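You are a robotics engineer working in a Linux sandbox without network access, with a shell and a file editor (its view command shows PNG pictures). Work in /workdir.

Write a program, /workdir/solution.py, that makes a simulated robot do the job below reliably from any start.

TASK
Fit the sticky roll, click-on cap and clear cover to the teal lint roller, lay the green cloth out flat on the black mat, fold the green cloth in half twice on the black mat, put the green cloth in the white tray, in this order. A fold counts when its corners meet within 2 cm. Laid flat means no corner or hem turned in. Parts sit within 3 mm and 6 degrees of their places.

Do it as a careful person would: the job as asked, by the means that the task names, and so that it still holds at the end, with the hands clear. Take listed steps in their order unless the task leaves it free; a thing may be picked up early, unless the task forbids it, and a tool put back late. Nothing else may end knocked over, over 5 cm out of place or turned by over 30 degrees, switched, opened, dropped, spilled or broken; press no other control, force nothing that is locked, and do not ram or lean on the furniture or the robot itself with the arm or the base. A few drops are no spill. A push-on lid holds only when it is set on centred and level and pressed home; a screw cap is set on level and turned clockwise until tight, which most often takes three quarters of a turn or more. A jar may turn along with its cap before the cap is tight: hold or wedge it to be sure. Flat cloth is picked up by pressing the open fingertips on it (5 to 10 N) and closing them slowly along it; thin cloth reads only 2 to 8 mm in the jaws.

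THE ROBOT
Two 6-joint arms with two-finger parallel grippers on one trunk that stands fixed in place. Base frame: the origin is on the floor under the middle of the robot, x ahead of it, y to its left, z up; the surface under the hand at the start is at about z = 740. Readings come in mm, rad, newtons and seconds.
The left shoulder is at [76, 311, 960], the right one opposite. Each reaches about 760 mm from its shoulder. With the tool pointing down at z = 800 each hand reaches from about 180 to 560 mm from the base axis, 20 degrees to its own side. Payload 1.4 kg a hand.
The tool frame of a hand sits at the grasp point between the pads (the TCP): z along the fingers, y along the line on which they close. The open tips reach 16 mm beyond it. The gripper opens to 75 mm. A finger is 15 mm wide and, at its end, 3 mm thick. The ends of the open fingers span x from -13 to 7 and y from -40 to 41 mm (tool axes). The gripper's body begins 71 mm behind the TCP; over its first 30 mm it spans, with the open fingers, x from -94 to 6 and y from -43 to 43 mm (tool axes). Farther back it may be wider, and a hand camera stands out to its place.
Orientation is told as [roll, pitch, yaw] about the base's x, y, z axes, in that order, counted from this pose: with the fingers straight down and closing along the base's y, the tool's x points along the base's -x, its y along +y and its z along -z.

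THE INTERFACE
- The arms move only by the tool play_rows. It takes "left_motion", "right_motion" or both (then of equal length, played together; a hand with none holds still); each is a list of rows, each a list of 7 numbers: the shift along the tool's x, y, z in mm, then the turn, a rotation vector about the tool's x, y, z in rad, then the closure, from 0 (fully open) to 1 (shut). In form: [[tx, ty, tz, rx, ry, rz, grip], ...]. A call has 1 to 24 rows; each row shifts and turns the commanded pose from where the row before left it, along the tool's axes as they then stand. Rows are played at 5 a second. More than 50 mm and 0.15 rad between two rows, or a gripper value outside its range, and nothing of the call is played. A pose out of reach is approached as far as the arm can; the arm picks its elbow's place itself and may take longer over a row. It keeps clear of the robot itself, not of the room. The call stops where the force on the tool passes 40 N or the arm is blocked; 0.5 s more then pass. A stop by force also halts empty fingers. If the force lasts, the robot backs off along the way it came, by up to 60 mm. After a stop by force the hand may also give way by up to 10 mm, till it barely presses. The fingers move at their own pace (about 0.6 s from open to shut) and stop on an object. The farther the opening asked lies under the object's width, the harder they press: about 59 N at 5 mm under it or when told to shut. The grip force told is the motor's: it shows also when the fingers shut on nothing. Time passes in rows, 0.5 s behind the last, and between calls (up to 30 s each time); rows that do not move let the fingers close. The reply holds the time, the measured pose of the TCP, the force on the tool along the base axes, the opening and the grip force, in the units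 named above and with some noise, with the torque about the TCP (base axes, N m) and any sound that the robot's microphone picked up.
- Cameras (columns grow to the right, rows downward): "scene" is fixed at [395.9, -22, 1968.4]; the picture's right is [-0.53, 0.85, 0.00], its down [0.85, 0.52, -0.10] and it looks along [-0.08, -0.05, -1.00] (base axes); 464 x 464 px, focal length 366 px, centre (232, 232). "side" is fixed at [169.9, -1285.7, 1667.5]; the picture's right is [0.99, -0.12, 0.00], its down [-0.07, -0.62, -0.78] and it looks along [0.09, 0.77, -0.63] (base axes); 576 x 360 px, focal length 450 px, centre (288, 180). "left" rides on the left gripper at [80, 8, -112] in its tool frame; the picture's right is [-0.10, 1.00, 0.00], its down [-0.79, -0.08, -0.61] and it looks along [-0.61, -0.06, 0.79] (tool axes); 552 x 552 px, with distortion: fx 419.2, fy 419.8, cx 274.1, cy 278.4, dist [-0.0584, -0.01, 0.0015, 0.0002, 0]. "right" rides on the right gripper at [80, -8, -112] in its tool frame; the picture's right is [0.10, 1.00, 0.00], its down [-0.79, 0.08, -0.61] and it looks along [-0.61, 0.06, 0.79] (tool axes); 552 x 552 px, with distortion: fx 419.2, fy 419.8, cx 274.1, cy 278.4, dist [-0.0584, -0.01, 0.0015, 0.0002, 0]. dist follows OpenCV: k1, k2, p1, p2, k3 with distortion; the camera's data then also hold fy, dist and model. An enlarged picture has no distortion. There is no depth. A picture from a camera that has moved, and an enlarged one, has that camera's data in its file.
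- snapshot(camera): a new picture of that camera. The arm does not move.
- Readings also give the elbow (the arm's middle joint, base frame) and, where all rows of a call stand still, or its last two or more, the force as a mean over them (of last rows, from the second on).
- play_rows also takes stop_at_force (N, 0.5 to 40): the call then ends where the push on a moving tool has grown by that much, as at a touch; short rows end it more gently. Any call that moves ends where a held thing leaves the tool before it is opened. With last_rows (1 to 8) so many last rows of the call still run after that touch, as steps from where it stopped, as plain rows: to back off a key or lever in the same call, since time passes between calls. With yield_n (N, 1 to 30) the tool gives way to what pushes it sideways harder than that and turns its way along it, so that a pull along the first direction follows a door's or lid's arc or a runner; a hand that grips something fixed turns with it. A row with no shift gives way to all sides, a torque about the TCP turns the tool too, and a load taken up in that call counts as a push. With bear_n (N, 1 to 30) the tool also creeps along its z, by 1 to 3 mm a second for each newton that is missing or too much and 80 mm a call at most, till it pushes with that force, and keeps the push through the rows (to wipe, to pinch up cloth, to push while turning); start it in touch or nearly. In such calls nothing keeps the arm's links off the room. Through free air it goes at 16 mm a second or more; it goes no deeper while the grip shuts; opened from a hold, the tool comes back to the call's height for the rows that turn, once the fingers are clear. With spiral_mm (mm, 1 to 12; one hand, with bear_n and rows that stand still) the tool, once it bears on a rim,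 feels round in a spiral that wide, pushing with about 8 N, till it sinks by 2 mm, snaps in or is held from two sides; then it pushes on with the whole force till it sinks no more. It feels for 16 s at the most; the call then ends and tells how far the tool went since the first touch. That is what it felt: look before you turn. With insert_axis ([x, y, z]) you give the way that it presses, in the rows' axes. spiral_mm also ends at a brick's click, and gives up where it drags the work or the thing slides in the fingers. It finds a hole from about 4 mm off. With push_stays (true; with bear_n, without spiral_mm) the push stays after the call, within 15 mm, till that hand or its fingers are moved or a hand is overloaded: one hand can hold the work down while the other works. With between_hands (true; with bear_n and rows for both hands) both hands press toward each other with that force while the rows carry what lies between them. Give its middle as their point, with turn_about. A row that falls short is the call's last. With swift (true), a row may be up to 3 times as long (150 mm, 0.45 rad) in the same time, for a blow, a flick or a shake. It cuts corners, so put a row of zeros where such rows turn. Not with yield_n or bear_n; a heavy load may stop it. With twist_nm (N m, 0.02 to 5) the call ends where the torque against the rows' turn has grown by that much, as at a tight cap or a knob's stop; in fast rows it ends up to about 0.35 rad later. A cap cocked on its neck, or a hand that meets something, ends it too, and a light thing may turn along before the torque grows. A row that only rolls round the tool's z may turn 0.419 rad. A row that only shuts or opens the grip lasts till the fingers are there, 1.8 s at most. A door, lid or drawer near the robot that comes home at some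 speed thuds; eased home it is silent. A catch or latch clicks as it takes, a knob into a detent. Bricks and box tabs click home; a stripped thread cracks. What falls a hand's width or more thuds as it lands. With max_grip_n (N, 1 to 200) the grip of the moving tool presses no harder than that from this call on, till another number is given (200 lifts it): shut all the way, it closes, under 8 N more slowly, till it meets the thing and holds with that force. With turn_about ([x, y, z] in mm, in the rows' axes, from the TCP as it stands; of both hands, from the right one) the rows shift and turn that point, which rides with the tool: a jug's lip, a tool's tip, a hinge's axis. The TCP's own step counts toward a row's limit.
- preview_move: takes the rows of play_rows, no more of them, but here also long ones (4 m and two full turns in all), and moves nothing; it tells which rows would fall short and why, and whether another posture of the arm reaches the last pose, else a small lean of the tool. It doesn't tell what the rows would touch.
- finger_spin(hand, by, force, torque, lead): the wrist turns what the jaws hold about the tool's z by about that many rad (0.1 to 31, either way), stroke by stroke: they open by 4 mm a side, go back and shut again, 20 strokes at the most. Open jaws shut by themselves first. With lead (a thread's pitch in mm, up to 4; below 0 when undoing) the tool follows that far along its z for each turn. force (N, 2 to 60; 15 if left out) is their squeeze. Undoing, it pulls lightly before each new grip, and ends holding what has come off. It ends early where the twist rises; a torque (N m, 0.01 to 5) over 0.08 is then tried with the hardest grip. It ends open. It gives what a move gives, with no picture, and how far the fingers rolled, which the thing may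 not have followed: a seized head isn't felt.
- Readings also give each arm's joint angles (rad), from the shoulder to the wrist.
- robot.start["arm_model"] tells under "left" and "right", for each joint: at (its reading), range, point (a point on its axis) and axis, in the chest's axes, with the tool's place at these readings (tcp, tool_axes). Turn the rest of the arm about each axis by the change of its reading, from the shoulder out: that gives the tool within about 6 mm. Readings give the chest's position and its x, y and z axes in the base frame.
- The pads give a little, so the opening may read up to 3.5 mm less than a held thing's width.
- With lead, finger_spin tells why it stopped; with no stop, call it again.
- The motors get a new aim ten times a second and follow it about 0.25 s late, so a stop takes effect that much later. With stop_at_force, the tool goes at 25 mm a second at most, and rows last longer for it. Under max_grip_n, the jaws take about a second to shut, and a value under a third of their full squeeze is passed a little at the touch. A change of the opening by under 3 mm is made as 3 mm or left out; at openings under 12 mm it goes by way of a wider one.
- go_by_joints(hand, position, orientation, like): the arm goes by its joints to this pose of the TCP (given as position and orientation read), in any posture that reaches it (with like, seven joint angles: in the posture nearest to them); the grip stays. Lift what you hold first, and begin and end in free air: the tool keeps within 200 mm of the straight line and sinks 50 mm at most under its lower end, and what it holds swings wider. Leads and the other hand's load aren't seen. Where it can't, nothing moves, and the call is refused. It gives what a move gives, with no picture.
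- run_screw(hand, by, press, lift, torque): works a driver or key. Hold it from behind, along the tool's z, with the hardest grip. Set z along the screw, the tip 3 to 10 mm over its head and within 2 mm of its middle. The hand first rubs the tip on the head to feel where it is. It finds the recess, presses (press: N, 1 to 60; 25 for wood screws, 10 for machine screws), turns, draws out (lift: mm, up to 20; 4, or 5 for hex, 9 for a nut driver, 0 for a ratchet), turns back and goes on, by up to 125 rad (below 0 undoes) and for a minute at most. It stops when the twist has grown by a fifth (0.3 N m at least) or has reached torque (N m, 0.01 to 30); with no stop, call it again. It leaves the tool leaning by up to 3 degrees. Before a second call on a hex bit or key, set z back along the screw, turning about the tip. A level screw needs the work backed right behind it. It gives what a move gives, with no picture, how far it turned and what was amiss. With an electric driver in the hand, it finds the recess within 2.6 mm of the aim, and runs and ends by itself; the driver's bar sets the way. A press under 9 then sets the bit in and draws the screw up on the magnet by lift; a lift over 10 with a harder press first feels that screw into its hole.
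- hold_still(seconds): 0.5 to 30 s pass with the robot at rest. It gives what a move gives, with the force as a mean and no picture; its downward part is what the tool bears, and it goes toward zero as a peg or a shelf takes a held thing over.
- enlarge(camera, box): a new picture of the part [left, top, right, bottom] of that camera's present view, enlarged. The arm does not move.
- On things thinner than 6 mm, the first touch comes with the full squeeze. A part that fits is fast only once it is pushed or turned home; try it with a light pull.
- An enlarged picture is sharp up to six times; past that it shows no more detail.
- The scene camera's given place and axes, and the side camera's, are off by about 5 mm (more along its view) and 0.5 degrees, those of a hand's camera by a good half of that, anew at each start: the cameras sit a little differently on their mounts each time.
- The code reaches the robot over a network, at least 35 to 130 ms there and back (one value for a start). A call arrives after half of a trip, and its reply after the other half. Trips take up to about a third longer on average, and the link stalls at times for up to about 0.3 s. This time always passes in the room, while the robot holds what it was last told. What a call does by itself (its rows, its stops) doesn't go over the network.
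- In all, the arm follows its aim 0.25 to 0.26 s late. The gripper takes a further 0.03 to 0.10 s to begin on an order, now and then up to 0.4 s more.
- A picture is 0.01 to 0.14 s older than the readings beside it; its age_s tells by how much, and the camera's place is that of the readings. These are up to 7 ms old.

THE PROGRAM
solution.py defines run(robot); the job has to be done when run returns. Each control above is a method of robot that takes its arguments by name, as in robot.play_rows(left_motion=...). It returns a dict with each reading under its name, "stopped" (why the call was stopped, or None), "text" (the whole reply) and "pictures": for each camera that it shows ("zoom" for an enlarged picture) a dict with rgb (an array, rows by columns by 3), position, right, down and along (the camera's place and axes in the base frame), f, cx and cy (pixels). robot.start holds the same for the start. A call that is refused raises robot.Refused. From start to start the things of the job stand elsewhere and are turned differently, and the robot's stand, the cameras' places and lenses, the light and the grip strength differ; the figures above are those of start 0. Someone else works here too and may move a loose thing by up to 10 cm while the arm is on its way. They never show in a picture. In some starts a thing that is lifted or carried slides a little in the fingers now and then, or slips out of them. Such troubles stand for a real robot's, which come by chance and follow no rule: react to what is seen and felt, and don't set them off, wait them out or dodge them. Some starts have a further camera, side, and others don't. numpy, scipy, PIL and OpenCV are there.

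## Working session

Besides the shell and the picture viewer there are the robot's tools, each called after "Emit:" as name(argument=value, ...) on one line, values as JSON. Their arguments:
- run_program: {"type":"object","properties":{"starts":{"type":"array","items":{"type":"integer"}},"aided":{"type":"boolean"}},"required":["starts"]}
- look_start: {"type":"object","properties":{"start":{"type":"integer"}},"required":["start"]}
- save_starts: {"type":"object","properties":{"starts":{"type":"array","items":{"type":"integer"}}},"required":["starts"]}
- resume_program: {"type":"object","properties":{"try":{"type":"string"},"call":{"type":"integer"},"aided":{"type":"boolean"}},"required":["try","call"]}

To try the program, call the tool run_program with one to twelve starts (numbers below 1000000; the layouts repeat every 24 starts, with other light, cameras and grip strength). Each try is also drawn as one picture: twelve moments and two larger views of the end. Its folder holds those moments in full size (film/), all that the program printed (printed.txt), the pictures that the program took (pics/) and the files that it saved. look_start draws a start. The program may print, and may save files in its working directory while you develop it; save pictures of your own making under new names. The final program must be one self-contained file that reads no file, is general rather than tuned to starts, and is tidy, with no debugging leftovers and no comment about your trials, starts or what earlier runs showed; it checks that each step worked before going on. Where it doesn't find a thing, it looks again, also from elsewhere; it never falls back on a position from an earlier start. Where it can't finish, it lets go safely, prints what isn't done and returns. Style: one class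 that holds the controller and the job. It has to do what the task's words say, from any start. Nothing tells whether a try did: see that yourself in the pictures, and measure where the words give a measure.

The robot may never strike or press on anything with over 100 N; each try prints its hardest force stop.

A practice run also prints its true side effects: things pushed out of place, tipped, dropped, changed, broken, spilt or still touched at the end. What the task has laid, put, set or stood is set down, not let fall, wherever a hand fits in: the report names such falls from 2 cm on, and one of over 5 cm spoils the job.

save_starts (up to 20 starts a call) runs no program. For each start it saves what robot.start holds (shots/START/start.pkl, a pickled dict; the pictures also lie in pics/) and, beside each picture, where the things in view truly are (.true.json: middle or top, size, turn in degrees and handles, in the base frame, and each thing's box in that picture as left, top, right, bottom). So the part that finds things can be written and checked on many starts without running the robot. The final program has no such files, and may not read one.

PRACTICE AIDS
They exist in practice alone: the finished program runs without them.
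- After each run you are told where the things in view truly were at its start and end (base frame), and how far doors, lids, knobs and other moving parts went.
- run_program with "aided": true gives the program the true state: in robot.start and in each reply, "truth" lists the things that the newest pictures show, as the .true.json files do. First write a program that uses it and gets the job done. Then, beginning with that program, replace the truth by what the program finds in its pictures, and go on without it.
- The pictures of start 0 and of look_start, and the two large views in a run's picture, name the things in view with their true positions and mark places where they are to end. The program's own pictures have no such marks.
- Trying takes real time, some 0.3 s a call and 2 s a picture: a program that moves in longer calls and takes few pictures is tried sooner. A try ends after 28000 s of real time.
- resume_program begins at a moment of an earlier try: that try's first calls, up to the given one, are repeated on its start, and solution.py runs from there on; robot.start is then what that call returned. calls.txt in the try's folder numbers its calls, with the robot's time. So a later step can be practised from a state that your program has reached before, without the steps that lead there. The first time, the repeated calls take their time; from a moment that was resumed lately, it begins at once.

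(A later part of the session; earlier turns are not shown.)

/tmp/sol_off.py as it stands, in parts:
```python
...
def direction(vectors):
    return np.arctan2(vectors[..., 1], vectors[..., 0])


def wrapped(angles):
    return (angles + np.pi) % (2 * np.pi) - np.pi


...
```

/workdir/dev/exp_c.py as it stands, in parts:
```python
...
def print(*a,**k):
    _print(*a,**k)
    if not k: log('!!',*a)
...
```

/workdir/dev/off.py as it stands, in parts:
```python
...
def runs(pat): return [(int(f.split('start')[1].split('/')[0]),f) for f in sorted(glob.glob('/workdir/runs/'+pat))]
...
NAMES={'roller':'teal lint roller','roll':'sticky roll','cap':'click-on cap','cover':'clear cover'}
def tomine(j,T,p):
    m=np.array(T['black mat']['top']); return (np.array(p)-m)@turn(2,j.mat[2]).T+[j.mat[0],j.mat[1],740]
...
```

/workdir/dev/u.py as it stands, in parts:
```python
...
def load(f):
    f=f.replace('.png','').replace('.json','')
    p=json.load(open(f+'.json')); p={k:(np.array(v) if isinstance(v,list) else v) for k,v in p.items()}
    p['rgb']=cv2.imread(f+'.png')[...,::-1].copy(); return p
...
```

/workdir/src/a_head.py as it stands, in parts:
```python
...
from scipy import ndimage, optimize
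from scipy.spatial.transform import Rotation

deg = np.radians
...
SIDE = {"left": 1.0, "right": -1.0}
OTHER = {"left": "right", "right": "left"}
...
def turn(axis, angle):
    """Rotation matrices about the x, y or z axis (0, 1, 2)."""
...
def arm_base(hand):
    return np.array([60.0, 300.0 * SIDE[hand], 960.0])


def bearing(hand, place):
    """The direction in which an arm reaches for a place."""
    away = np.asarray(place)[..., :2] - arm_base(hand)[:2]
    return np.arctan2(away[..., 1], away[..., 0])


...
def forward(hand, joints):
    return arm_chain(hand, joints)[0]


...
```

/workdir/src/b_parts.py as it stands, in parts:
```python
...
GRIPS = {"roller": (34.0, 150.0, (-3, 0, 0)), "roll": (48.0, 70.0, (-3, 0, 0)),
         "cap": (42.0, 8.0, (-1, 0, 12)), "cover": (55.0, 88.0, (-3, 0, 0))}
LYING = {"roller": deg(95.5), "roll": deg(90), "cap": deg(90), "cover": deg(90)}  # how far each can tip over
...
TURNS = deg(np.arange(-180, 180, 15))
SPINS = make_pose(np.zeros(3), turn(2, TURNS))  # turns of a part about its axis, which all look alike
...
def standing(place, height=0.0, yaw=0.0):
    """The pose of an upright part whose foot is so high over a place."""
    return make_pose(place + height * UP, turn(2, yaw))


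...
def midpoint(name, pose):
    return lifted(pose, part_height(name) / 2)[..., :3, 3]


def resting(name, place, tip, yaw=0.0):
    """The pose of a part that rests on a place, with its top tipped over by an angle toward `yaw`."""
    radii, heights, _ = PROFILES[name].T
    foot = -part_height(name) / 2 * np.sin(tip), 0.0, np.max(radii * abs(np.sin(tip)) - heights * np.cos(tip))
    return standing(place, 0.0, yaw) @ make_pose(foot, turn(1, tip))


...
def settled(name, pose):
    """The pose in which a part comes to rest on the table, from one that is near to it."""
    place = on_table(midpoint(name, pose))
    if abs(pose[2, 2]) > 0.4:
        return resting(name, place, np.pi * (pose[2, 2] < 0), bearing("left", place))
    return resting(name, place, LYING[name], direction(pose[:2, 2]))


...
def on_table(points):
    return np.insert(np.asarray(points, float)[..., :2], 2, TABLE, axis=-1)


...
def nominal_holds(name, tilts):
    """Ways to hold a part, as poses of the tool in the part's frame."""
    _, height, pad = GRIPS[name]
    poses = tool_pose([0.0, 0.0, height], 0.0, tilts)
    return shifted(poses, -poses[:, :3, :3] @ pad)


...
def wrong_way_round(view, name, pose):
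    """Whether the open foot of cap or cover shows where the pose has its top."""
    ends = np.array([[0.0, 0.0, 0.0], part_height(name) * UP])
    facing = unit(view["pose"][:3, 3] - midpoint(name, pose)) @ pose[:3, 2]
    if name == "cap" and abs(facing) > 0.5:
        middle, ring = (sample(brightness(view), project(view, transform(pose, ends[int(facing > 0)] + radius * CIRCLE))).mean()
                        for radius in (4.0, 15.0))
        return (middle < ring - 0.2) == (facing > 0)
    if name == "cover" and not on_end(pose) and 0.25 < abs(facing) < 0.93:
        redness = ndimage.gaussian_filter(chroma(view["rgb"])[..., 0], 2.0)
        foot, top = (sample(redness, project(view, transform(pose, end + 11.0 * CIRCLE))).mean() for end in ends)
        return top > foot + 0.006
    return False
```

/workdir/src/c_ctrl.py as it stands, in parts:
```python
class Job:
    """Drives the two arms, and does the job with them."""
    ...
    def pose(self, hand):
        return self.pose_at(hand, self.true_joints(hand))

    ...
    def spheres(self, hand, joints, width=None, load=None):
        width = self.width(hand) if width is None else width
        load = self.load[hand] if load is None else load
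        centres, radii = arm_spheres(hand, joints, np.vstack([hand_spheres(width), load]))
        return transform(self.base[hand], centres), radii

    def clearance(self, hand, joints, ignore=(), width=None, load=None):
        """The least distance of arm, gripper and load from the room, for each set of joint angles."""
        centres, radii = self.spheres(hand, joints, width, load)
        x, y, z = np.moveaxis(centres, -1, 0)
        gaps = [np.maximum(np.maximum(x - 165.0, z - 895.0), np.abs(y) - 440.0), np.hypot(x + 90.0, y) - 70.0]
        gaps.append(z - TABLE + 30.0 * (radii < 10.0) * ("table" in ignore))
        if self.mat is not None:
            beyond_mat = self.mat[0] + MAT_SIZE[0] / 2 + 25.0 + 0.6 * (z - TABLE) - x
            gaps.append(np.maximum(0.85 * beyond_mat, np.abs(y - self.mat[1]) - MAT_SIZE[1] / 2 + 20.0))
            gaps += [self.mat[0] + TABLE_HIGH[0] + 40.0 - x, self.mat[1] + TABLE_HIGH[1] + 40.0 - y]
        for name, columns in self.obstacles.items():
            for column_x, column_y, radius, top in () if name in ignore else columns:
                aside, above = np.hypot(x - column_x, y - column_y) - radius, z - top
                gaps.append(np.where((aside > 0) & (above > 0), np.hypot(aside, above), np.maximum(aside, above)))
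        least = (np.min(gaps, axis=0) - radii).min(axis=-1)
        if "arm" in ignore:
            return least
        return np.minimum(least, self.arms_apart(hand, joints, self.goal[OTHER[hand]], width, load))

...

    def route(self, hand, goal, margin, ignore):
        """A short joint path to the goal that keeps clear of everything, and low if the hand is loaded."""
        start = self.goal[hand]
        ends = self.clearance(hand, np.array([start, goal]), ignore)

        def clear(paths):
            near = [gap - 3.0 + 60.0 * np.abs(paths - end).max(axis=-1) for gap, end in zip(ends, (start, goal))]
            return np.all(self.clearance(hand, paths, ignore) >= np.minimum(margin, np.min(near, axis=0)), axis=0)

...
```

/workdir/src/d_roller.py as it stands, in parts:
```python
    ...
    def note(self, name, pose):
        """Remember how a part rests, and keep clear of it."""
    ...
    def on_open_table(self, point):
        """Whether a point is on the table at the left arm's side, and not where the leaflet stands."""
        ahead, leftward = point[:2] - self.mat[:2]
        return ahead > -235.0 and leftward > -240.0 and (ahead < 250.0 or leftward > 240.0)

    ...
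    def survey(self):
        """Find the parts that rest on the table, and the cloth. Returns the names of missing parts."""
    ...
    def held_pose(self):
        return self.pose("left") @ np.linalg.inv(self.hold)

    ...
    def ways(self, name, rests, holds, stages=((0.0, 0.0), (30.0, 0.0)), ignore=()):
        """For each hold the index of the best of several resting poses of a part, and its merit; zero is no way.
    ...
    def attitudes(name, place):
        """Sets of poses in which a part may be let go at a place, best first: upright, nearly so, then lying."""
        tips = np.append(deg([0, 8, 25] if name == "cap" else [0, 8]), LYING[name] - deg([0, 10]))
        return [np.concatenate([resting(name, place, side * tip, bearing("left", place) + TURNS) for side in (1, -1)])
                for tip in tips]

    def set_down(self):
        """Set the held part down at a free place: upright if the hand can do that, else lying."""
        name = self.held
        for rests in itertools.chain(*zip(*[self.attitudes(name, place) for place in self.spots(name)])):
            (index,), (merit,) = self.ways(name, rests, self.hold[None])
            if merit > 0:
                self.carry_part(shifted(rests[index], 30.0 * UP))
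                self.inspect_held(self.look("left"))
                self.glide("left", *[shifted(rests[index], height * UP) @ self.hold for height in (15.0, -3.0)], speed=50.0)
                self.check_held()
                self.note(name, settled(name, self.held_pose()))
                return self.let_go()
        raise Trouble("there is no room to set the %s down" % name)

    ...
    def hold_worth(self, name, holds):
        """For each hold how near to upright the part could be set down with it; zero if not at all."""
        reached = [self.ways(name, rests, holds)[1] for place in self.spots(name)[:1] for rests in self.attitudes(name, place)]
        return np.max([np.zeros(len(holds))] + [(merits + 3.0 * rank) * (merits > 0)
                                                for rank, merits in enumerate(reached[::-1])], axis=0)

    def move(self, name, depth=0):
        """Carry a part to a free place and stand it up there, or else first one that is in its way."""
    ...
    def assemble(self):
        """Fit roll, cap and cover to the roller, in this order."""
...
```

```bash
cd /workdir && cat > dev/ksim.py <<'P'
# planning-only simulation of the assembly with fallen parts
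import sys; sys.path.insert(0,'/workdir/dev')
from off import *
import builtins
def wrong_way_round(*a): return False
class Sim(Job):
    def play(s,aims,grips=None,**o):
        for h,p in aims.items():
            s.aim[h]=np.array(p[-1])
            if grips and h in grips: s.grip[h]=float(np.broadcast_to(grips[h],len(p))[-1])
        s.rows+=len(p)
    def true_joints(s,h): return s.goal[h]
    def settle(s,*a): pass
    def width(s,h):
        if h=='left' and s.grip[h]>.99: return GRIPS[s.want][0]-1
        return (1-s.grip[h])*75
    def look(s,c,p=None): return dict(camera=c)
    def note_cloth(s,v): pass
    def inspect_held(s,v): pass
    def measure(s,v,n,p,*a,**k): return s.T[n],1.0
    def find(s,v,n,*a): s.note(n,s.T[n]); return True
    def grasp(s,n,p,h):
        s.want=n; s.acts.append(f'take {n} {np.degrees(np.arctan2(np.hypot(*h[:2,2]),-h[2,2])):.0f}'); Job.grasp(s,n,p,h)
        e=np.abs(s.held_pose()[:3,2:]-p[:3,2:]).max(); assert e<.1,('hold',e)
    def let_go(s):
        if s.held:
            s.T[s.held]=settled(s.held,s.held_pose()); s.acts.append(f'put {np.degrees(np.arccos(np.clip(s.held_pose()[2,2],-1,1))):.0f}')
        Job.let_go(s)
    def press_home(s): s.acts.append('FIT'); s.held=None; Job.let_go(s); return True
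    def height_on_roller(s,n): return 0.0
    def route(s,h,g,m,i):
        t=time.time(); p=Job.route(s,h,g,m,i); s.tmax=max(s.tmax,time.time()-t)
        if s.held: z=forward(h,p)[:,2,3]; s.over=max(s.over,z.max()-max(z[0],z[-1]))
        return p
def make(f,s):
    C=pickle.load(open(f,'rb')); r=types.SimpleNamespace(start=pickle.load(open(f'/workdir/shots/{s%24}/start.pkl','rb')))
    j=Sim(r); j.__dict__.update(C['state']); j.reading=C['reading']; j.acts=[]; j.rows=0; j.tmax=0; j.over=0; j.poses={}
    j.T={n:settled(n,standing(on_table(tomine(j,C['T'],C['T'][NAMES[n]]['centre'])))) for n in NAMES}
    j.obstacles={'cloth':j.obstacles['cloth']}
    for n,p in j.T.items(): j.note(n,p)
    return j
def cks():
    d={}
    for s,f in runs('*/ck_cal.pkl'): d[s%24]=f
    return sorted(d.items())
def go(j,tag):
    said=[]; globals()['print']=lambda *a: said.append(str(a[-1]))
    t=time.time(); ok=True
    try: j.assemble()
    except Trouble as e: ok=False
    del globals()['print']
    print('OK  ' if ok else 'FAIL',tag,'|',', '.join(j.acts[:24]),'|',sorted(set(said)),f'rows {j.rows} cpu {time.time()-t:.0f} route {j.tmax:.1f} over {j.over:.0f}',flush=True); return ok
if __name__=='__main__':
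    if sys.argv[1]=='plain':
        for s,f in cks(): go(make(f,s),s)
    else:
        rng=np.random.default_rng(int(sys.argv[3])); K=cks(); name=sys.argv[1]
        for i in range(int(sys.argv[2])):
            s,f=K[rng.integers(len(K))]; j=make(f,s); tip=LYING[name]
            if name=='cap': tip=np.pi
            while True:
                r=rng.uniform(330,590); a=deg(rng.uniform(-35,55)); p=on_table([60+r*np.cos(a),300+r*np.sin(a)]); yaw=rng.uniform(-np.pi,np.pi)
                P=resting(name,p,tip,yaw); j.note(name,P)
                gap=min(np.hypot(c[0]-d[0],c[1]-d[1])-c[2]-d[2] for c in j.obstacles[name] for o,ds in j.obstacles.items() if o!=name for d in ds)
                if gap>0 and j.on_open_table(p): break
            j.T[name]=P
            go(j,f's{s} r{r:.0f} a{np.degrees(a):.0f} rel{np.degrees(wrapped(yaw-a)):.0f} gap{gap:.0f}')
P
python3 dev/ksim.py plain
```

```text
Traceback (most recent call last):
  File "/workdir/dev/ksim.py", line 55, in <module>
    for s,f in cks(): go(make(f,s),s)
                      ~~^^^^^^^^^^^^^
  File "/workdir/dev/ksim.py", line 49, in go
    try: j.assemble()
         ~~~~~~~~~~^^
  File "/tmp/sol_off.py", line 1683, in assemble
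    self.move("roller")
    ~~~~~~~~~^^^^^^^^^^
  File "/tmp/sol_off.py", line 1526, in move
    self.take(name, SPINS[spins[merits.argmax()]] @ holds[merits.argmax()])
    ~~~~~~~~~^^^^^^^^^^^^^^^^^^^^^^^^^^^^^^^^^^^^^^^^^^^^^^^^^^^^^^^^^^^^^^
  File "/tmp/sol_off.py", line 1409, in take
    if share < 0.4 or wrong_way_round(view, name, pose):
                      ~~~~~~~~~~~~~~~^^^^^^^^^^^^^^^^^^
  File "/tmp/sol_off.py", line 654, in wrong_way_round
    facing = unit(view["pose"][:3, 3] - midpoint(name, pose)) @ pose[:3, 2]
                  ~~~~^^^^^^^^
KeyError: 'pose'
```

```bash
cd /workdir && sed -i 's/^def wrong_way_round(\*a): return False/import off; off.wrong_way_round=lambda *a: False/; s/globals()\[.print.\]/off.__dict__["print"]/g' dev/ksim.py && python3 dev/ksim.py plain
```

```text
OK   0 | take roller 30, put 0, take roll 35, FIT, take cap 30, FIT, take cover 30, FIT | [] rows 382 cpu 3 route 1.5 over 14
OK   1 | take roller 30, put 0, take roll 25, FIT, take cap 25, FIT, take cover 60, put 0, take cover 30, FIT | [] rows 452 cpu 3 route 1.2 over 19
OK   2 | take roller 30, put 0, take roll 25, FIT, take cap 40, FIT, take cover 30, FIT | [] rows 363 cpu 6 route 3.8 over 93
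OK   3 | take roller 30, put 0, take roll 35, FIT, take cap 25, FIT, take cover 30, FIT | [] rows 368 cpu 2 route 0.7 over 13
OK   4 | take roller 30, put 0, take roll 25, FIT, take cap 30, FIT, take cover 50, FIT | [] rows 375 cpu 2 route 1.0 over 9
OK   5 | take roller 30, put 0, take roll 30, FIT, take cap 25, FIT, take cover 30, FIT | [] rows 361 cpu 2 route 0.9 over 3
OK   6 | take roller 30, put 0, take roll 30, FIT, take cap 25, FIT, take cover 30, FIT | [] rows 354 cpu 2 route 1.8 over 45
OK   7 | take roller 30, put 0, take roll 45, FIT, take cap 25, FIT, take cover 30, FIT | [] rows 373 cpu 3 route 1.6 over 57
OK   8 | take roll 35, FIT, take cap 35, FIT, take cover 35, FIT | [] rows 274 cpu 1 route 0.4 over 0
OK   9 | take roller 45, put 0, take roll 25, FIT, take cap 40, FIT, take cover 30, FIT | [] rows 363 cpu 1 route 0.0 over 13
OK   10 | take roller 55, put 0, take roll 25, FIT, take cap 25, FIT, take cover 30, FIT | [] rows 361 cpu 1 route 0.5 over 14
OK   11 | take roller 30, put 0, take roll 25, FIT, take cap 35, FIT, take cover 35, FIT | [] rows 368 cpu 1 route 0.0 over 0
OK   12 | take roller 40, put 0, take roll 25, FIT, take cap 25, FIT, take cover 30, FIT | [] rows 366 cpu 2 route 1.5 over 32
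OK   13 | take roller 30, put 0, take roll 25, FIT, take cap 25, FIT, take cover 30, FIT | [] rows 356 cpu 5 route 3.0 over 57
OK   14 | take roll 70, put 0, take roll 30, FIT, take cap 25, FIT, take cover 35, FIT | [] rows 403 cpu 4 route 1.4 over 113
OK   23 | take roller 30, put 0, take roll 25, FIT, take cap 25, FIT, take cover 60, put 0, take cover 30, FIT | [] rows 466 cpu 4 route 2.2 over 74
```

```bash
cd /workdir && (python3 -m cProfile -s tottime dev/ksim.py plain | grep -v '^OK' | head -20) & (cd /workdir && python3 dev/ksim.py roll 24 1); wait
```

```text
< truncated: earlier output is in /tmp/bash_jobs.1000/ff91b96cea85/stdout >

    14378    0.476    0.000    0.512    0.000 shape_base.py:380(stack)
       64    0.444    0.007    0.774    0.012 sol_off.py:592(chroma)
     2068    0.435    0.000    2.503    0.001 sol_off.py:243(arm_spheres)
       64    0.390    0.006    0.390    0.006 {method 'partition' of 'numpy.ndarray' objects}
     1722    0.387    0.000    0.624    0.000 sol_off.py:189(inverse)
    26375    0.303    0.000    0.303    0.000 {built-in method numpy.array}
     1176    0.248    0.000    1.450    0.001 sol_off.py:213(sag)
       64    0.241    0.004    0.241    0.004 {GaussianBlur}
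     4769    0.224    0.000    0.603    0.000 numeric.py:1556(cross)
FAIL s6 r580 a30 rel-15 gap101 | take roll 135, put 90, take roll 95, put 90, take roll 95, put 90, take roll 95, put 90, take roll 95, put 90, take roll 95, put 90, take roll 95, put 90, take roll 95, put 90, take roll 95, put 90, take roll 95, put 90, take roll 95, put 90, take roll 95, put 90 | ['no clear way for the left arm'] rows 1855 cpu 92 route 1.3 over 0
OK   s6 r402 a-21 rel-170 gap22 | take roll 45, put 0, take roller 30, put 0, take roll 25, FIT, take cap 25, FIT, take cover 30, FIT | [] rows 479 cpu 4 route 0.6 over 4
OK   s6 r489 a48 rel147 gap171 | take roll 50, put 0, take roller 30, put 0, take roll 25, FIT, take cap 25, FIT, take cover 30, FIT | [] rows 488 cpu 8 route 4.6 over 70
OK   s8 r467 a6 rel-164 gap20 | take roll 40, put 0, take roll 35, FIT, take cap 35, FIT, take cover 35, FIT | [] rows 397 cpu 6 route 2.5 over 159
OK   s7 r552 a18 rel-105 gap104 | take roll 105, put 90, take roll 60, put 0, take roller 30, put 0, take roll 25, FIT, take cap 25, FIT, take cover 30, FIT | [] rows 580 cpu 10 route 1.1 over 47
OK   s10 r508 a36 rel-147 gap141 | take roll 45, put 0, take roller 55, put 0, take roll 25, FIT, take cap 25, FIT, take cover 30, FIT | [] rows 467 cpu 5 route 1.2 over 14
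FAIL s8 r554 a44 rel-54 gap338 |  | ['the roll is out of reach'] rows 0 cpu 68 route 0.0 over 0
OK   s12 r401 a-34 rel87 gap182 | take roll 65, put 0, take roller 40, put 0, take roll 25, FIT, take cap 25, FIT, take cover 30, FIT | [] rows 470 cpu 7 route 1.0 over 57
OK   s4 r496 a37 rel129 gap229 | take roll 45, put 0, take roller 30, put 0, take roll 25, FIT, take cap 30, FIT, take cover 50, FIT | [] rows 509 cpu 8 route 3.4 over 73
OK   s11 r440 a18 rel171 gap52 | take roll 60, put 0, take roller 30, put 0, take roll 25, FIT, take cap 35, FIT, take cover 35, FIT | [] rows 487 cpu 8 route 3.1 over 21
OK   s7 r569 a39 rel99 gap220 | take roll 65, put 0, take roller 30, put 0, take roll 25, FIT, take cap 25, FIT, take cover 30, FIT | [] rows 480 cpu 9 route 2.1 over 58
OK   s10 r385 a40 rel163 gap80 | take roll 45, put 0, take roller 55, put 0, take roll 25, FIT, take cap 25, FIT, take cover 30, FIT | [] rows 464 cpu 6 route 1.1 over 14
OK   s12 r373 a-1 rel-65 gap45 | take roll 65, put 0, take roller 40, put 0, take roll 25, FIT, take cap 25, FIT, take cover 30, FIT | [] rows 472 cpu 8 route 1.5 over 57
FAIL s13 r510 a-19 rel-18 gap40 | take roll 115, put 90, take roll 115, put 90, take roll 115, put 90, take roll 115, put 90, take roll 115, put 90, take roll 115, put 90, take roll 115, put 90, take roll 115, put 90, take roll 115, put 90, take roll 115, put 90, take roll 115, put 90, take roll 115, put 90 | [] rows 1790 cpu 98 route 0.9 over 0
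OK   s8 r398 a3 rel-145 gap37 | take roll 75, put 8, take roll 35, FIT, take cap 35, FIT, take cover 35, FIT | [] rows 394 cpu 8 route 3.4 over 43
OK   s0 r495 a-1 rel82 gap50 | take roll 65, put 0, take roller 30, put 0, take roll 25, FIT, take cap 30, FIT, take cover 30, FIT | [] rows 490 cpu 10 route 4.2 over 79
FAIL s8 r442 a43 rel5 gap218 | take roll 135, put 90, take roll 95, put 90, take roll 95, put 90, take roll 95, put 90, take roll 95, put 90, take roll 95, put 90, take roll 95, put 90, take roll 95, put 90, take roll 95, put 90, take roll 95, put 90, take roll 95, put 90, take roll 95, put 90 | [] rows 2007 cpu 87 route 8.2 over 125
Still running in the background as job /tmp/bash_jobs.1000/ff91b96cea85 (pid 9103).
```

```bash
kill -- -$(cat /tmp/bash_jobs.1000/ff91b96cea85/pid); head -30 /tmp/bash_jobs.1000/ff91b96cea85/stdout | grep -v '^OK\|^FAIL' | cut -c1-150
```

```text
         2378451 function calls (2359768 primitive calls) in 58.210 seconds

   Ordered by: internal time

   ncalls  tottime  percall  cumtime  percall filename:lineno(function)
      812   24.366    0.030   48.391    0.060 sol_off.py:1037(clearance)
      628   17.070    0.027   19.618    0.031 sol_off.py:1056(arms_apart)
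    27983    3.391    0.000    3.391    0.000 {method 'reduce' of 'numpy.ufunc' objects}
     5561    1.462    0.000    1.514    0.000 sol_off.py:115(transform)
     5294    1.284    0.000    3.019    0.001 sol_off.py:170(arm_chain)
    46914    0.817    0.000    0.926    0.000 sol_off.py:78(turn)
    14378    0.476    0.000    0.512    0.000 shape_base.py:380(stack)
       64    0.444    0.007    0.774    0.012 sol_off.py:592(chroma)
     2068    0.435    0.000    2.503    0.001 sol_off.py:243(arm_spheres)
       64    0.390    0.006    0.390    0.006 {method 'partition' of 'numpy.ndarray' objects}
     1722    0.387    0.000    0.624    0.000 sol_off.py:189(inverse)
    26375    0.303    0.000    0.303    0.000 {built-in method numpy.array}
     1176    0.248    0.000    1.450    0.001 sol_off.py:213(sag)
       64    0.241    0.004    0.241    0.004 {GaussianBlur}
     4769    0.224    0.000    0.603    0.000 numeric.py:1556(cross)
```

```bash
cd /workdir && python3 - <<'P'
s=open('src/c_ctrl.py').read()
a=s.index('        for name, columns in self.obstacles.items():'); b=s.index('    def route(self')
new='''        least = np.min(gaps, axis=0)
        for columns in (np.array(columns) for name, columns in self.obstacles.items() if name not in ignore):
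            middle, spread = columns[:, :2].mean(axis=0), np.ptp(columns[:, :2], axis=0).max() + columns[:, 2].max()
            near = np.maximum(z - columns[:, 3].max(), np.hypot(x - middle[0], y - middle[1]) - spread) < radii + 60.0
            aside, above = cdist(centres[near][:, :2], columns[:, :2]) - columns[:, 2], z[near][:, None] - columns[:, 3]
            gap = np.where((aside > 0) & (above > 0), np.sqrt(aside ** 2 + above ** 2), np.maximum(aside, above))
            least[near] = np.minimum(least[near], gap.min(axis=1))
        least = np.minimum(least - radii, 60.0).min(axis=-1)
        if "arm" in ignore:
            return least
        return np.minimum(least, self.arms_apart(hand, joints, self.goal[OTHER[hand]], width, load))

    def arms_apart(self, hand, joints, other_joints, width=None, load=None):
        """The least distance between the arms; where that is wide, only a lower bound of it."""
        centres, radii = self.spheres(hand, joints, width, load)
        others, other_radii = self.spheres(OTHER[hand], other_joints, width)
        lane = np.min(SIDE[hand] * centres[..., 1] - radii, axis=-1) - np.max(SIDE[hand] * others[..., 1] + other_radii, axis=-1)
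        if np.all(lane > 70.0):
            return lane
        squares = (np.sum(centres ** 2, axis=-1)[..., None] + np.sum(others ** 2, axis=-1)[..., None, :]
                   - 2 * centres @ np.swapaxes(others, -1, -2))
        return np.min(np.sqrt(np.maximum(squares, 0)) - radii[:, None] - other_radii, axis=(-1, -2))

'''
s=s[:a]+new+s[b:]
s=s.replace('"""The least distance of arm, gripper and load from the room, for each set of joint angles."""','"""The least distance of arm, gripper and load from the room, up to 60 mm, for each set of joint angles."""')
open('src/c_ctrl.py','w').write(s)
s=open('src/a_head.py').read()
s=s.replace('from scipy.spatial.transform','from scipy.spatial.distance import cdist\nfrom scipy.spatial.transform')
open('src/a_head.py','w').write(s)
s=open('src/b_parts.py').read()
s=s.replace('''    """Whether the open foot of cap or cover shows where the pose has its top."""
''','''    """Whether the open foot of cap or cover shows where the pose has its top.

    The roll has equal ends; its top is taken to be that toward the arm, as it is stood up by that.
    """
    if name == "roll":
        return pose[:3, 2] @ (arm_base("left") - pose[:3, 3]) < 0
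''')
open('src/b_parts.py','w').write(s)
s=open('src/d_roller.py').read()
s=s.replace('''        """Sets of poses in which a part may be let go at a place, best first: upright, nearly so, then lying."""
        tips = np.append(deg([0, 8, 25] if name == "cap" else [0, 8]), LYING[name] - deg([0, 10]))
        return [np.concatenate([resting(name, place, side * tip, bearing("left", place) + TURNS) for side in (1, -1)])
                for tip in tips]
''','''        """Sets of poses in which a part may be let go at a place, best first.

        These are upright, nearly so, and lying with the top not away from the arm.
        """
        out, sets = bearing("left", place), []
        for tip in np.append(deg([0, 8, 25] if name == "cap" else [0, 8]), LYING[name] - deg([0, 10])):
            rests = np.concatenate([resting(name, place, side * tip, out + TURNS) for side in (1, -1)])
            sets.append(rests[rests[:, :3, 2] @ turn(2, out)[:, 0] < 0.45])
        return sets
''')
open('src/d_roller.py','w').write(s)
P
sed -i 's/off.wrong_way_round=lambda \*a: False/_w=off.wrong_way_round; off.wrong_way_round=lambda v,n,p: n=="roll" and _w(v,n,p)/; s/def find(s,v,n,\*a): s.note(n,s.T\[n\]); return True/def find(s,v,n,*a):\n        if off.wrong_way_round(v,n,s.T[n]): s.T[n]=settled(n,turned_over(n,s.T[n]))\n        s.note(n,s.T[n]); return True/; s/def note_cloth(s,v): pass/def note_cloth(s,v):\n        s.n=getattr(s,"n",0)+1\n        if s.n>10: raise KeyboardInterrupt/; s/except Trouble as e: ok=False/except (Trouble,KeyboardInterrupt) as e: ok=False/' dev/ksim.py
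(timeout 280 python3 dev/ksim.py cover 20 1 > /tmp/a.txt 2>&1 &  timeout 280 python3 dev/ksim.py cap 14 2 > /tmp/b.txt 2>&1; wait); cat /tmp/a.txt /tmp/b.txt | sed 's/take //g' | cut -c1-230
```

```text
OK   s7 r577 a-22 rel-176 gap31 | cover 45, put 0, roller 30, put 0, roll 45, FIT, cap 25, FIT, cover 30, FIT | [] rows 503 cpu 2 route 0.4 over 2
OK   s8 r436 a14 rel175 gap75 | cover 50, put 0, roll 35, FIT, cap 35, FIT, cover 35, FIT | [] rows 387 cpu 4 route 2.7 over 78
OK   s13 r435 a-17 rel-69 gap3 | cover 70, put 0, roller 30, put 0, roll 25, FIT, cap 25, FIT, cover 30, FIT | [] rows 465 cpu 2 route 0.3 over 52
OK   s12 r525 a-10 rel4 gap24 | cover 110, put 90, cover 70, put 0, roller 40, put 0, roll 25, FIT, cap 25, FIT, cover 30, FIT | [] rows 545 cpu 2 route 0.2 over 8
OK   s1 r580 a30 rel-15 gap147 | cover 125, put 90, cover 80, put 8, roller 30, put 0, roll 25, FIT, cap 25, FIT, cover 30, FIT | [] rows 554 cpu 5 route 2.0 over 121
OK   s23 r532 a20 rel130 gap101 | cover 45, put 0, roller 30, put 0, roll 25, FIT, cap 25, FIT, cover 30, FIT | [] rows 476 cpu 3 route 1.4 over 59
OK   s6 r497 a42 rel-8 gap117 | cover 105, put 90, cover 70, put 0, roller 30, put 0, roll 25, FIT, cap 25, FIT, cover 30, FIT | [] rows 597 cpu 6 route 2.6 over 122
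OK   s0 r398 a41 rel-37 gap224 | cover 75, put 0, roller 30, put 0, roll 35, FIT, cap 30, FIT, cover 30, FIT | [] rows 527 cpu 6 route 4.8 over 160
OK   s10 r508 a36 rel-147 gap130 | cover 50, put 0, roller 55, put 0, roll 25, FIT, cap 25, FIT, cover 30, FIT | [] rows 489 cpu 2 route 0.3 over 14
OK   s8 r539 a-18 rel-133 gap27 | cover 50, put 0, roll 35, FIT, cap 35, FIT, cover 35, FIT | [] rows 380 cpu 2 route 0.2 over 6
OK   s3 r554 a44 rel-54 gap177 | cover 125, put 90, cover 70, put 0, roller 30, put 0, roll 25, FIT, cap 25, FIT, cover 30, FIT | [] rows 592 cpu 5 route 1.6 over 112
OK   s13 r401 a-34 rel87 gap108 | cover 70, put 0, roller 30, put 0, roll 25, FIT, cap 25, FIT, cover 30, FIT | [] rows 463 cpu 2 route 0.3 over 52
OK   s4 r496 a37 rel129 gap225 | cover 45, put 0, roller 30, put 0, roll 25, FIT, cap 25, FIT, cover 30, FIT | [] rows 497 cpu 3 route 2.1 over 84
OK   s11 r440 a18 rel171 gap41 | cover 50, put 0, roller 30, put 0, roll 25, FIT, cap 25, FIT, cover 30, FIT | [] rows 488 cpu 2 route 1.6 over 40
OK   s7 r569 a39 rel99 gap217 | cover 70, put 0, roller 30, put 0, roll 45, FIT, cap 25, FIT, cover 30, FIT | [] rows 503 cpu 1 route 0.2 over 34
OK   s10 r385 a40 rel163 gap73 | cover 50, put 0, roller 55, put 0, roll 25, FIT, cap 25, FIT, cover 30, FIT | [] rows 490 cpu 2 route 0.5 over 43
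OK   s12 r510 a-19 rel-18 gap83 | cover 110, put 90, cover 70, put 0, roller 40, put 0, roll 25, FIT, cap 25, FIT, cover 30, FIT | [] rows 551 cpu 2 route 0.2 over 8
OK   s13 r519 a24 rel-49 gap46 | cover 110, put 90, cover 75, put 0, roller 30, put 0, roll 25, FIT, cap 25, FIT, cover 30, FIT | [] rows 571 cpu 4 route 1.4 over 94
OK   s14 r494 a38 rel-95 gap159 | cover 65, put 0, roll 50, FIT, cap 25, FIT, cover 35, FIT | [] rows 410 cpu 3 route 1.8 over 39
OK   s13 r471 a-17 rel-164 gap26 | cover 50, put 0, roller 30, put 0, roll 25, FIT, cap 25, FIT, cover 30, FIT | [] rows 475 cpu 2 route 0.3 over 54
FAIL s13 r408 a38 rel175 gap55 |  | ['the cap is out of reach'] rows 0 cpu 15 route 0.0 over 0
FAIL s4 r486 a31 rel-143 gap185 |  | ['the cap is out of reach'] rows 0 cpu 8 route 0.0 over 0
FAIL s14 r401 a24 rel-2 gap105 |  | ['the cap is out of reach'] rows 0 cpu 14 route 0.0 over 0
FAIL s0 r440 a22 rel146 gap143 |  | ['the cap is out of reach'] rows 3 cpu 15 route 0.0 over 0
FAIL s13 r432 a-18 rel-37 gap52 |  | ['the cap is out of reach'] rows 0 cpu 13 route 0.0 over 0
FAIL s10 r463 a45 rel54 gap182 |  | ['the cap is out of reach'] rows 0 cpu 9 route 0.0 over 0
FAIL s23 r570 a7 rel62 gap42 |  | ['the cap is out of reach'] rows 0 cpu 11 route 0.0 over 0
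FAIL s5 r560 a26 rel100 gap277 |  | ['the cap is out of reach'] rows 0 cpu 12 route 0.0 over 0
FAIL s9 r554 a4 rel137 gap16 |  | ['the cap is out of reach'] rows 0 cpu 11 route 0.0 over 0
FAIL s10 r490 a40 rel-40 gap180 |  | ['the cap is out of reach'] rows 0 cpu 9 route 0.0 over 0
FAIL s1 r418 a12 rel-114 gap27 |  | ['the cap is out of reach'] rows 0 cpu 13 route 0.0 over 0
FAIL s11 r356 a-32 rel104 gap3 |  | ['the cap is out of reach'] rows 0 cpu 10 route 0.0 over 0
FAIL s9 r563 a40 rel-82 gap155 |  | ['the cap is out of reach'] rows 0 cpu 8 route 0.0 over 0
FAIL s7 r583 a18 rel77 gap162 |  | ['the cap is out of reach'] rows 0 cpu 9 route 0.0 over 0
```

```bash
cd /workdir && sed -i 's/LYING\[name\] - deg(\[0, 10\]))/LYING[name] + deg([0, -10, 10]))/' src/d_roller.py
(timeout 280 python3 dev/ksim.py roller 16 1 > /tmp/a.txt 2>&1 &  timeout 280 python3 dev/ksim.py cap 8 2 > /tmp/b.txt 2>&1; wait); cat /tmp/a.txt /tmp/b.txt | sed 's/take //g' | cut -c1-230
```

```text
OK   s7 r577 a-22 rel-176 gap24 | roller 55, put 0, roll 45, FIT, cap 25, FIT, cover 30, FIT | [] rows 409 cpu 2 route 0.4 over 43
OK   s8 r436 a14 rel175 gap52 | roller 55, put 0, roll 25, FIT, cap 35, FIT, cover 30, FIT | [] rows 366 cpu 1 route 0.2 over 0
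OK   s13 r435 a-17 rel-69 gap14 | roller 70, put 0, roll 25, FIT, cap 25, FIT, cover 30, FIT | [] rows 381 cpu 2 route 0.5 over 54
OK   s12 r525 a-10 rel4 gap18 | roller 125, put 96, roller 70, put 0, roll 25, FIT, cap 25, FIT, cover 30, FIT | [] rows 451 cpu 3 route 0.8 over 75
OK   s1 r580 a30 rel-15 gap140 | roller 135, put 95, roller 70, put 0, roll 25, FIT, cap 25, FIT, cover 60, put 0, cover 30, FIT | [] rows 529 cpu 2 route 0.1 over 6
OK   s23 r464 a-25 rel69 gap33 | roller 95, put 8, roll 25, FIT, cap 25, FIT, cover 60, put 0, cover 30, FIT | [] rows 483 cpu 2 route 0.3 over 7
OK   s7 r489 a48 rel147 gap162 | roller 55, put 0, roll 45, FIT, cap 25, FIT, cover 30, FIT | [] rows 381 cpu 1 route 0.1 over 0
OK   s12 r497 a42 rel-8 gap12 | roller 115, put 95, roller 70, put 0, roll 25, FIT, cap 25, FIT, cover 30, FIT | [] rows 432 cpu 2 route 0.2 over 2
OK   s12 r548 a11 rel-7 gap0 | cover 30, put 0, roller 130, put 95, roller 70, put 0, roll 25, FIT, cap 25, FIT, cover 30, FIT | [] rows 545 cpu 3 route 0.2 over 44
OK   s4 r526 a-22 rel137 gap26 | roll 30, put 0, roller 55, put 0, roll 25, FIT, cap 30, FIT, cover 50, FIT | [] rows 513 cpu 2 route 0.3 over 50
OK   s1 r535 a-18 rel127 gap43 | roller 55, put 0, roll 25, FIT, cap 25, FIT, cover 60, put 0, cover 30, FIT | [] rows 486 cpu 1 route 0.1 over 6
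OK   s10 r380 a-28 rel156 gap8 | roller 100, put 96, roller 60, put 0, roll 25, FIT, cap 25, FIT, cover 30, FIT | [] rows 458 cpu 3 route 1.1 over 101
OK   s10 r496 a37 rel129 gap154 | roller 55, put 0, roll 25, FIT, cap 25, FIT, cover 30, FIT | [] rows 369 cpu 1 route 0.1 over 0
OK   s13 r505 a48 rel70 gap98 | roller 115, put 96, roller 70, put 0, roll 25, FIT, cap 25, FIT, cover 30, FIT | [] rows 439 cpu 3 route 0.2 over 2
OK   s7 r385 a40 rel163 gap56 | roller 100, put 96, roller 60, put 0, roll 45, FIT, cap 25, FIT, cover 30, FIT | [] rows 439 cpu 2 route 0.2 over 2
OK   s14 r412 a27 rel-143 gap59 | roller 70, put 0, roll 70, put 0, roll 25, FIT, cap 20, FIT, cover 35, FIT | [] rows 495 cpu 2 route 0.9 over 113
OK   s13 r408 a38 rel175 gap55 | cap 135, put 100, cap 75, put 25, roller 30, put 0, roll 25, FIT, cap 25, FIT, cover 30, FIT | [] rows 560 cpu 5 route 0.4 over 82
OK   s4 r486 a31 rel-143 gap185 | cap 135, put 100, cap 75, put 25, roller 30, put 0, roll 25, FIT, cap 25, FIT, cover 50, FIT | [] rows 600 cpu 5 route 1.4 over 115
OK   s14 r401 a24 rel-2 gap105 | cap 135, put 100, cap 70, put 25, roll 70, put 0, roll 30, FIT, cap 25, FIT, cover 35, FIT | [] rows 597 cpu 5 route 0.7 over 114
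OK   s0 r440 a22 rel146 gap143 | cap 135, put 100, cap 85, put 90, cap 40, put 8, roller 30, put 0, roll 35, FIT, cap 20, FIT, cover 30, FIT | [] rows 694 cpu 8 route 1.0 over 94
OK   s13 r432 a-18 rel-37 gap52 | cap 135, put 100, cap 75, put 25, roller 30, put 0, roll 25, FIT, cap 25, FIT, cover 30, FIT | [] rows 547 cpu 4 route 0.3 over 69
OK   s10 r463 a45 rel54 gap182 | cap 135, put 100, cap 70, put 25, roller 55, put 0, roll 25, FIT, cap 25, FIT, cover 30, FIT | [] rows 569 cpu 4 route 0.9 over 82
FAIL s23 r570 a7 rel62 gap42 | roll 30, put 0 | ['the cap is out of reach'] rows 97 cpu 21 route 0.9 over 42
FAIL s5 r560 a26 rel100 gap277 | cap 135, put 100, cap 125, put 90, cap 125, put 90, cap 125, put 90, cap 125, put 90, cap 125, put 90, cap 125, put 90, cap 125, put 90, cap 125, put 90, cap 125, put 90 | [] rows 1018 cpu 20 route
```

```bash
cd /workdir && python3 - <<'P'
s=open('src/d_roller.py').read()
a=s.index('        """Sets of poses in which a part may be let go'); b=s.index('    def set_down')
s=s[:a]+'''        """Sets of poses in which a part may be let go at a place, best first.

        These are upright or nearly so, then lying with the top toward the arm, then lying across.
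        """
        out, sets = bearing("left", place), []
        lying = itertools.product((-0.4, 0.2, 0.45), LYING[name] + deg([0, -10, 10]))
        for most_outward, tip in [(1.0, tip) for tip in deg([0, 8, 25] if name == "cap" else [0, 8])] + list(lying):
            rests = np.concatenate([resting(name, place, side * tip, out + TURNS) for side in (1, -1)])
            sets.append(rests[rests[:, :3, 2] @ turn(2, out)[:, 0] < most_outward])
        return sets

'''+s[b:]
open('src/d_roller.py','w').write(s)
P
(timeout 280 python3 dev/ksim.py roll 22 1 > /tmp/a.txt 2>&1 &  timeout 280 python3 dev/ksim.py cap 12 2 > /tmp/b.txt 2>&1; wait); cat /tmp/a.txt /tmp/b.txt | sed 's/take //g; s/roll [0-9]*, FIT, cap [0-9]*, FIT//' | cut -c1-200
```

```text
OK   s7 r577 a-22 rel-176 gap34 | roll 50, put 0, roller 30, put 0, , cover 30, FIT | [] rows 478 cpu 3 route 0.4 over 58
OK   s8 r411 a3 rel115 gap27 | roll 55, put 0, , cover 35, FIT | [] rows 396 cpu 5 route 2.3 over 89
OK   s4 r470 a-5 rel109 gap38 | roll 60, put 0, roller 30, put 0, , cover 50, FIT | [] rows 497 cpu 2 route 0.7 over 3
OK   s6 r409 a6 rel-138 gap21 | roll 90, put 90, roll 50, put 0, roller 30, put 0, , cover 30, FIT | [] rows 569 cpu 5 route 1.1 over 70
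OK   s6 r580 a30 rel-15 gap101 | roll 50, put 0, roller 30, put 0, , cover 30, FIT | [] rows 490 cpu 3 route 1.7 over 104
OK   s6 r402 a-21 rel-170 gap22 | roll 45, put 0, roller 30, put 0, , cover 30, FIT | [] rows 479 cpu 2 route 0.2 over 4
OK   s6 r489 a48 rel147 gap171 | roll 50, put 0, roller 30, put 0, , cover 30, FIT | [] rows 488 cpu 3 route 1.5 over 70
OK   s8 r467 a6 rel-164 gap20 | roll 40, put 0, , cover 35, FIT | [] rows 397 cpu 3 route 1.2 over 159
OK   s7 r552 a18 rel-105 gap104 | roll 105, put 90, roll 50, put 0, roller 30, put 0, , cover 30, FIT | [] rows 579 cpu 5 route 0.4 over 47
OK   s10 r508 a36 rel-147 gap141 | roll 45, put 0, roller 55, put 0, , cover 30, FIT | [] rows 467 cpu 2 route 0.2 over 14
FAIL s8 r554 a44 rel-54 gap338 |  | ['the roll is out of reach'] rows 0 cpu 15 route 0.0 over 0
OK   s12 r401 a-34 rel87 gap182 | roll 65, put 0, roller 40, put 0, , cover 30, FIT | [] rows 470 cpu 2 route 0.2 over 57
OK   s4 r496 a37 rel129 gap229 | roll 45, put 0, roller 30, put 0, , cover 50, FIT | [] rows 509 cpu 4 route 2.2 over 73
OK   s11 r440 a18 rel171 gap52 | roll 60, put 0, roller 30, put 0, , cover 35, FIT | [] rows 487 cpu 2 route 0.9 over 21
OK   s7 r569 a39 rel99 gap220 | roll 65, put 0, roller 30, put 0, , cover 30, FIT | [] rows 480 cpu 3 route 0.4 over 58
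OK   s10 r385 a40 rel163 gap80 | roll 45, put 0, roller 55, put 0, , cover 30, FIT | [] rows 464 cpu 2 route 0.2 over 14
OK   s12 r373 a-1 rel-65 gap45 | roll 55, put 0, roller 40, put 0, , cover 30, FIT | [] rows 481 cpu 2 route 0.4 over 57
OK   s13 r510 a-19 rel-18 gap40 | roll 55, put 0, roller 30, put 0, , cover 30, FIT | [] rows 472 cpu 3 route 0.4 over 50
OK   s8 r398 a3 rel-145 gap37 | roll 75, put 8, , cover 35, FIT | [] rows 394 cpu 4 route 1.7 over 43
FAIL s0 r495 a-1 rel82 gap50 | roll 90, put 90, roll 90, put 90, roll 90, put 90, roll 90, put 90, roll 90, put 90, roll 90, put 90, roll 90, put 90, roll 90, put 90, roll 90, put 90, roll 90, put 90 
OK   s8 r442 a43 rel5 gap218 | roll 40, put 0, , cover 35, FIT | [] rows 399 cpu 5 route 2.8 over 127
OK   s10 r541 a-4 rel20 gap15 | roll 45, put 0, roller 55, put 0, , cover 30, FIT | [] rows 461 cpu 2 route 0.2 over 14
OK   s13 r408 a38 rel175 gap55 | cap 135, put 100, cap 70, put 25, roller 30, put 0, , cover 30, FIT | [] rows 549 cpu 8 route 1.0 over 59
OK   s4 r486 a31 rel-143 gap185 | cap 135, put 100, cap 85, put 90, cap 40, put 8, roller 30, put 0, , cover 50, FIT | [] rows 694 cpu 7 route 0.4 over 46
OK   s14 r401 a24 rel-2 gap105 | cap 135, put 100, cap 65, put 25, roll 70, put 0, , cover 35, FIT | [] rows 602 cpu 7 route 0.5 over 114
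OK   s0 r440 a22 rel146 gap143 | cap 135, put 100, cap 85, put 90, cap 40, put 8, roller 30, put 0, , cover 30, FIT | [] rows 694 cpu 12 route 1.8 over 94
OK   s13 r432 a-18 rel-37 gap52 | cap 135, put 100, cap 70, put 25, roller 30, put 0, , cover 30, FIT | [] rows 547 cpu 7 route 0.3 over 69
OK   s10 r463 a45 rel54 gap182 | cap 135, put 100, cap 70, put 25, roller 55, put 0, , cover 30, FIT | [] rows 569 cpu 5 route 0.8 over 81
FAIL s23 r570 a7 rel62 gap42 | roll 30, put 0 | ['the cap is out of reach'] rows 97 cpu 32 route 1.1 over 42
FAIL s5 r560 a26 rel100 gap277 | cap 135, put 100, cap 100, put 90, cap 100, put 90, cap 100, put 90, cap 100, put 90, cap 100, put 90, cap 100, put 90, cap 100, put 90, cap 100, put 90, cap 100, put 
FAIL s9 r554 a4 rel137 gap16 | roll 30, put 0 | ['the cap is out of reach'] rows 87 cpu 31 route 0.3 over 50
OK   s10 r490 a40 rel-40 gap180 | cap 135, put 100, cap 70, put 25, roller 55, put 0, , cover 30, FIT | [] rows 569 cpu 5 route 0.4 over 21
OK   s1 r418 a12 rel-114 gap27 | cap 135, put 100, cap 75, put 25, roller 30, put 0, , cover 60, put 0, cover 30, FIT | [] rows 657 cpu 6 route 0.7 over 83
OK   s11 r356 a-32 rel104 gap3 | cap 150, put 100, cap 90, put 90, cap 40, put 8, roller 30, put 0, , cover 35, FIT | [] rows 696 cpu 6 route 0.2 over 13
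```

```bash
cd /workdir && cat > /tmp/k1.py <<'P'
import sys; sys.path.insert(0,'/workdir/dev')
from ksim import *
K=dict(cks())
for s,name,r,a,rel in ((0,'roll',495,-1,82),(5,'cap',560,26,100)):
    j=make(K[s],s); a=deg(a); p=on_table([60+r*np.cos(a),300+r*np.sin(a)]); j.T[name]=resting(name,p,np.pi if name=='cap' else LYING[name],a+deg(rel))
    for i in range(3):
        j.survey(); P=j.poses[name]; m=midpoint(name,P); print(name,m,'r',np.linalg.norm(m[:2]-[60,300]),'rel',np.degrees(wrapped(direction(P[:2,2])-bearing('left',m))),'mat',j.mat)
        holds=nominal_holds(name,deg(np.arange(-180,180,5))); w=j.hold_worth(name,holds)
        for ig in ((),('cloth',)):
            sp,me=j.ways(name,P@SPINS,holds,ignore=ig); print(ig,[(int(t),round(x,1),round(y,1)) for t,x,y in zip(np.arange(-180,180,5),me,w) if x>0])
        j.move(name); print(j.acts[-2:])
P
python3 /tmp/k1.py | sed 's/np.float64//g'
```

```text
roll [554.92 291.36 764.  ] r 495.00000000000006 rel -98.0 mat [ 469.62 -205.27   -0.  ]
() [(-115, (2.7), (20.8)), (-110, (3.1), (21.2)), (-105, (3.1), (26.9)), (-100, (2.6), (27.3)), (-95, (2.8), (27.6)), (-90, (2.9), (28.0)), (-85, (2.8), (28.0)), (-80, (2.8), (28.0)), (-75, (2.8), (28.0)), (-70, (2.9), (27.9)), (-65, (2.8), (27.9)), (-60, (2.2), (27.9)), (110, (1.7), (18.2))]
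('cloth',) [(-115, (2.7), (20.8)), (-110, (3.1), (21.2)), (-105, (3.1), (26.9)), (-100, (2.6), (27.3)), (-95, (2.8), (27.6)), (-90, (2.9), (28.0)), (-85, (2.8), (28.0)), (-80, (2.8), (28.0)), (-75, (2.8), (28.0)), (-70, (2.9), (27.9)), (-65, (2.8), (27.9)), (-60, (2.2), (27.9)), (110, (1.7), (18.2))]
['take roll 90', 'put 90']
roll [289.62 -65.27 764.  ] r 431.4441795831817 rel -180.0 mat [ 469.62 -205.27   -0.  ]
() [(-95, (3.6), (27.6)), (-90, (4.0), (28.0)), (-85, (4.0), (28.0)), (-80, (4.0), (28.0)), (-75, (4.0), (28.0)), (-70, (3.7), (27.9)), (-65, (3.3), (27.9))]
('cloth',) [(-95, (3.6), (27.6)), (-90, (4.0), (28.0)), (-85, (4.0), (28.0)), (-80, (4.0), (28.0)), (-75, (4.0), (28.0)), (-70, (3.7), (27.9)), (-65, (3.3), (27.9))]
['take roll 90', 'put 90']
roll [289.62 -65.27 764.  ] r 431.4441795831818 rel -180.0 mat [ 469.62 -205.27   -0.  ]
() [(-95, (3.6), (27.6)), (-90, (4.0), (28.0)), (-85, (4.0), (28.0)), (-80, (4.0), (28.0)), (-75, (4.0), (28.0)), (-70, (3.7), (27.9)), (-65, (3.3), (27.9))]
('cloth',) [(-95, (3.6), (27.6)), (-90, (4.0), (28.0)), (-85, (4.0), (28.0)), (-80, (4.0), (28.0)), (-75, (4.0), (28.0)), (-70, (3.7), (27.9)), (-65, (3.3), (27.9))]
['take roll 90', 'put 90']
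cap [563.32 545.49 746.5 ] r 560.0 rel 99.99999999999999 mat [ 433.2  -204.78   -0.  ]
() [(-160, (3.6), (0.0)), (-155, (4.0), (0.0)), (-150, (4.0), (0.0)), (-145, (4.0), (0.0)), (-140, (4.0), (0.0)), (-135, (3.7), (2.8)), (155, (2.2), (0.0)), (160, (2.6), (0.0))]
('cloth',) [(-160, (3.6), (0.0)), (-155, (4.0), (0.0)), (-150, (4.0), (0.0)), (-145, (4.0), (0.0)), (-140, (4.0), (0.0)), (-135, (3.7), (2.8)), (155, (2.2), (0.0)), (160, (2.6), (0.0))]
['take cap 135', 'put 100']
cap [253.2  -84.78 761.  ] r 430.5564125685395 rel -90.00000000000003 mat [ 433.2  -204.78   -0.  ]
() [(-125, (2.2), (12.0)), (-120, (2.6), (17.8)), (-115, (3.1), (18.0)), (-110, (3.3), (18.2)), (-105, (3.3), (18.3)), (-100, (3.0), (21.6)), (110, (2.5), (17.5)), (115, (2.7), (17.7)), (120, (2.7), (17.7)), (125, (2.4), (17.4))]
('cloth',) [(-125, (2.5), (12.0)), (-120, (3.1), (17.8)), (-115, (3.3), (18.0)), (-110, (3.3), (18.2)), (-105, (3.3), (18.3)), (-100, (3.0), (21.6)), (110, (2.5), (17.5)), (115, (2.7), (17.7)), (120, (2.7), (17.7)), (125, (2.4), (17.4))]
['take cap 100', 'put 90']
cap [253.2  -84.78 761.  ] r 430.5564125685395 rel -120.00000000000001 mat [ 433.2  -204.78   -0.  ]
() [(-115, (2.7), (18.0)), (-110, (3.4), (18.2)), (-105, (3.3), (18.3)), (-100, (2.8), (21.6))]
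('cloth',) [(-115, (2.7), (18.0)), (-110, (3.4), (18.2)), (-105, (3.3), (18.3)), (-100, (2.8), (21.6))]
['take cap 100', 'put 90']
```

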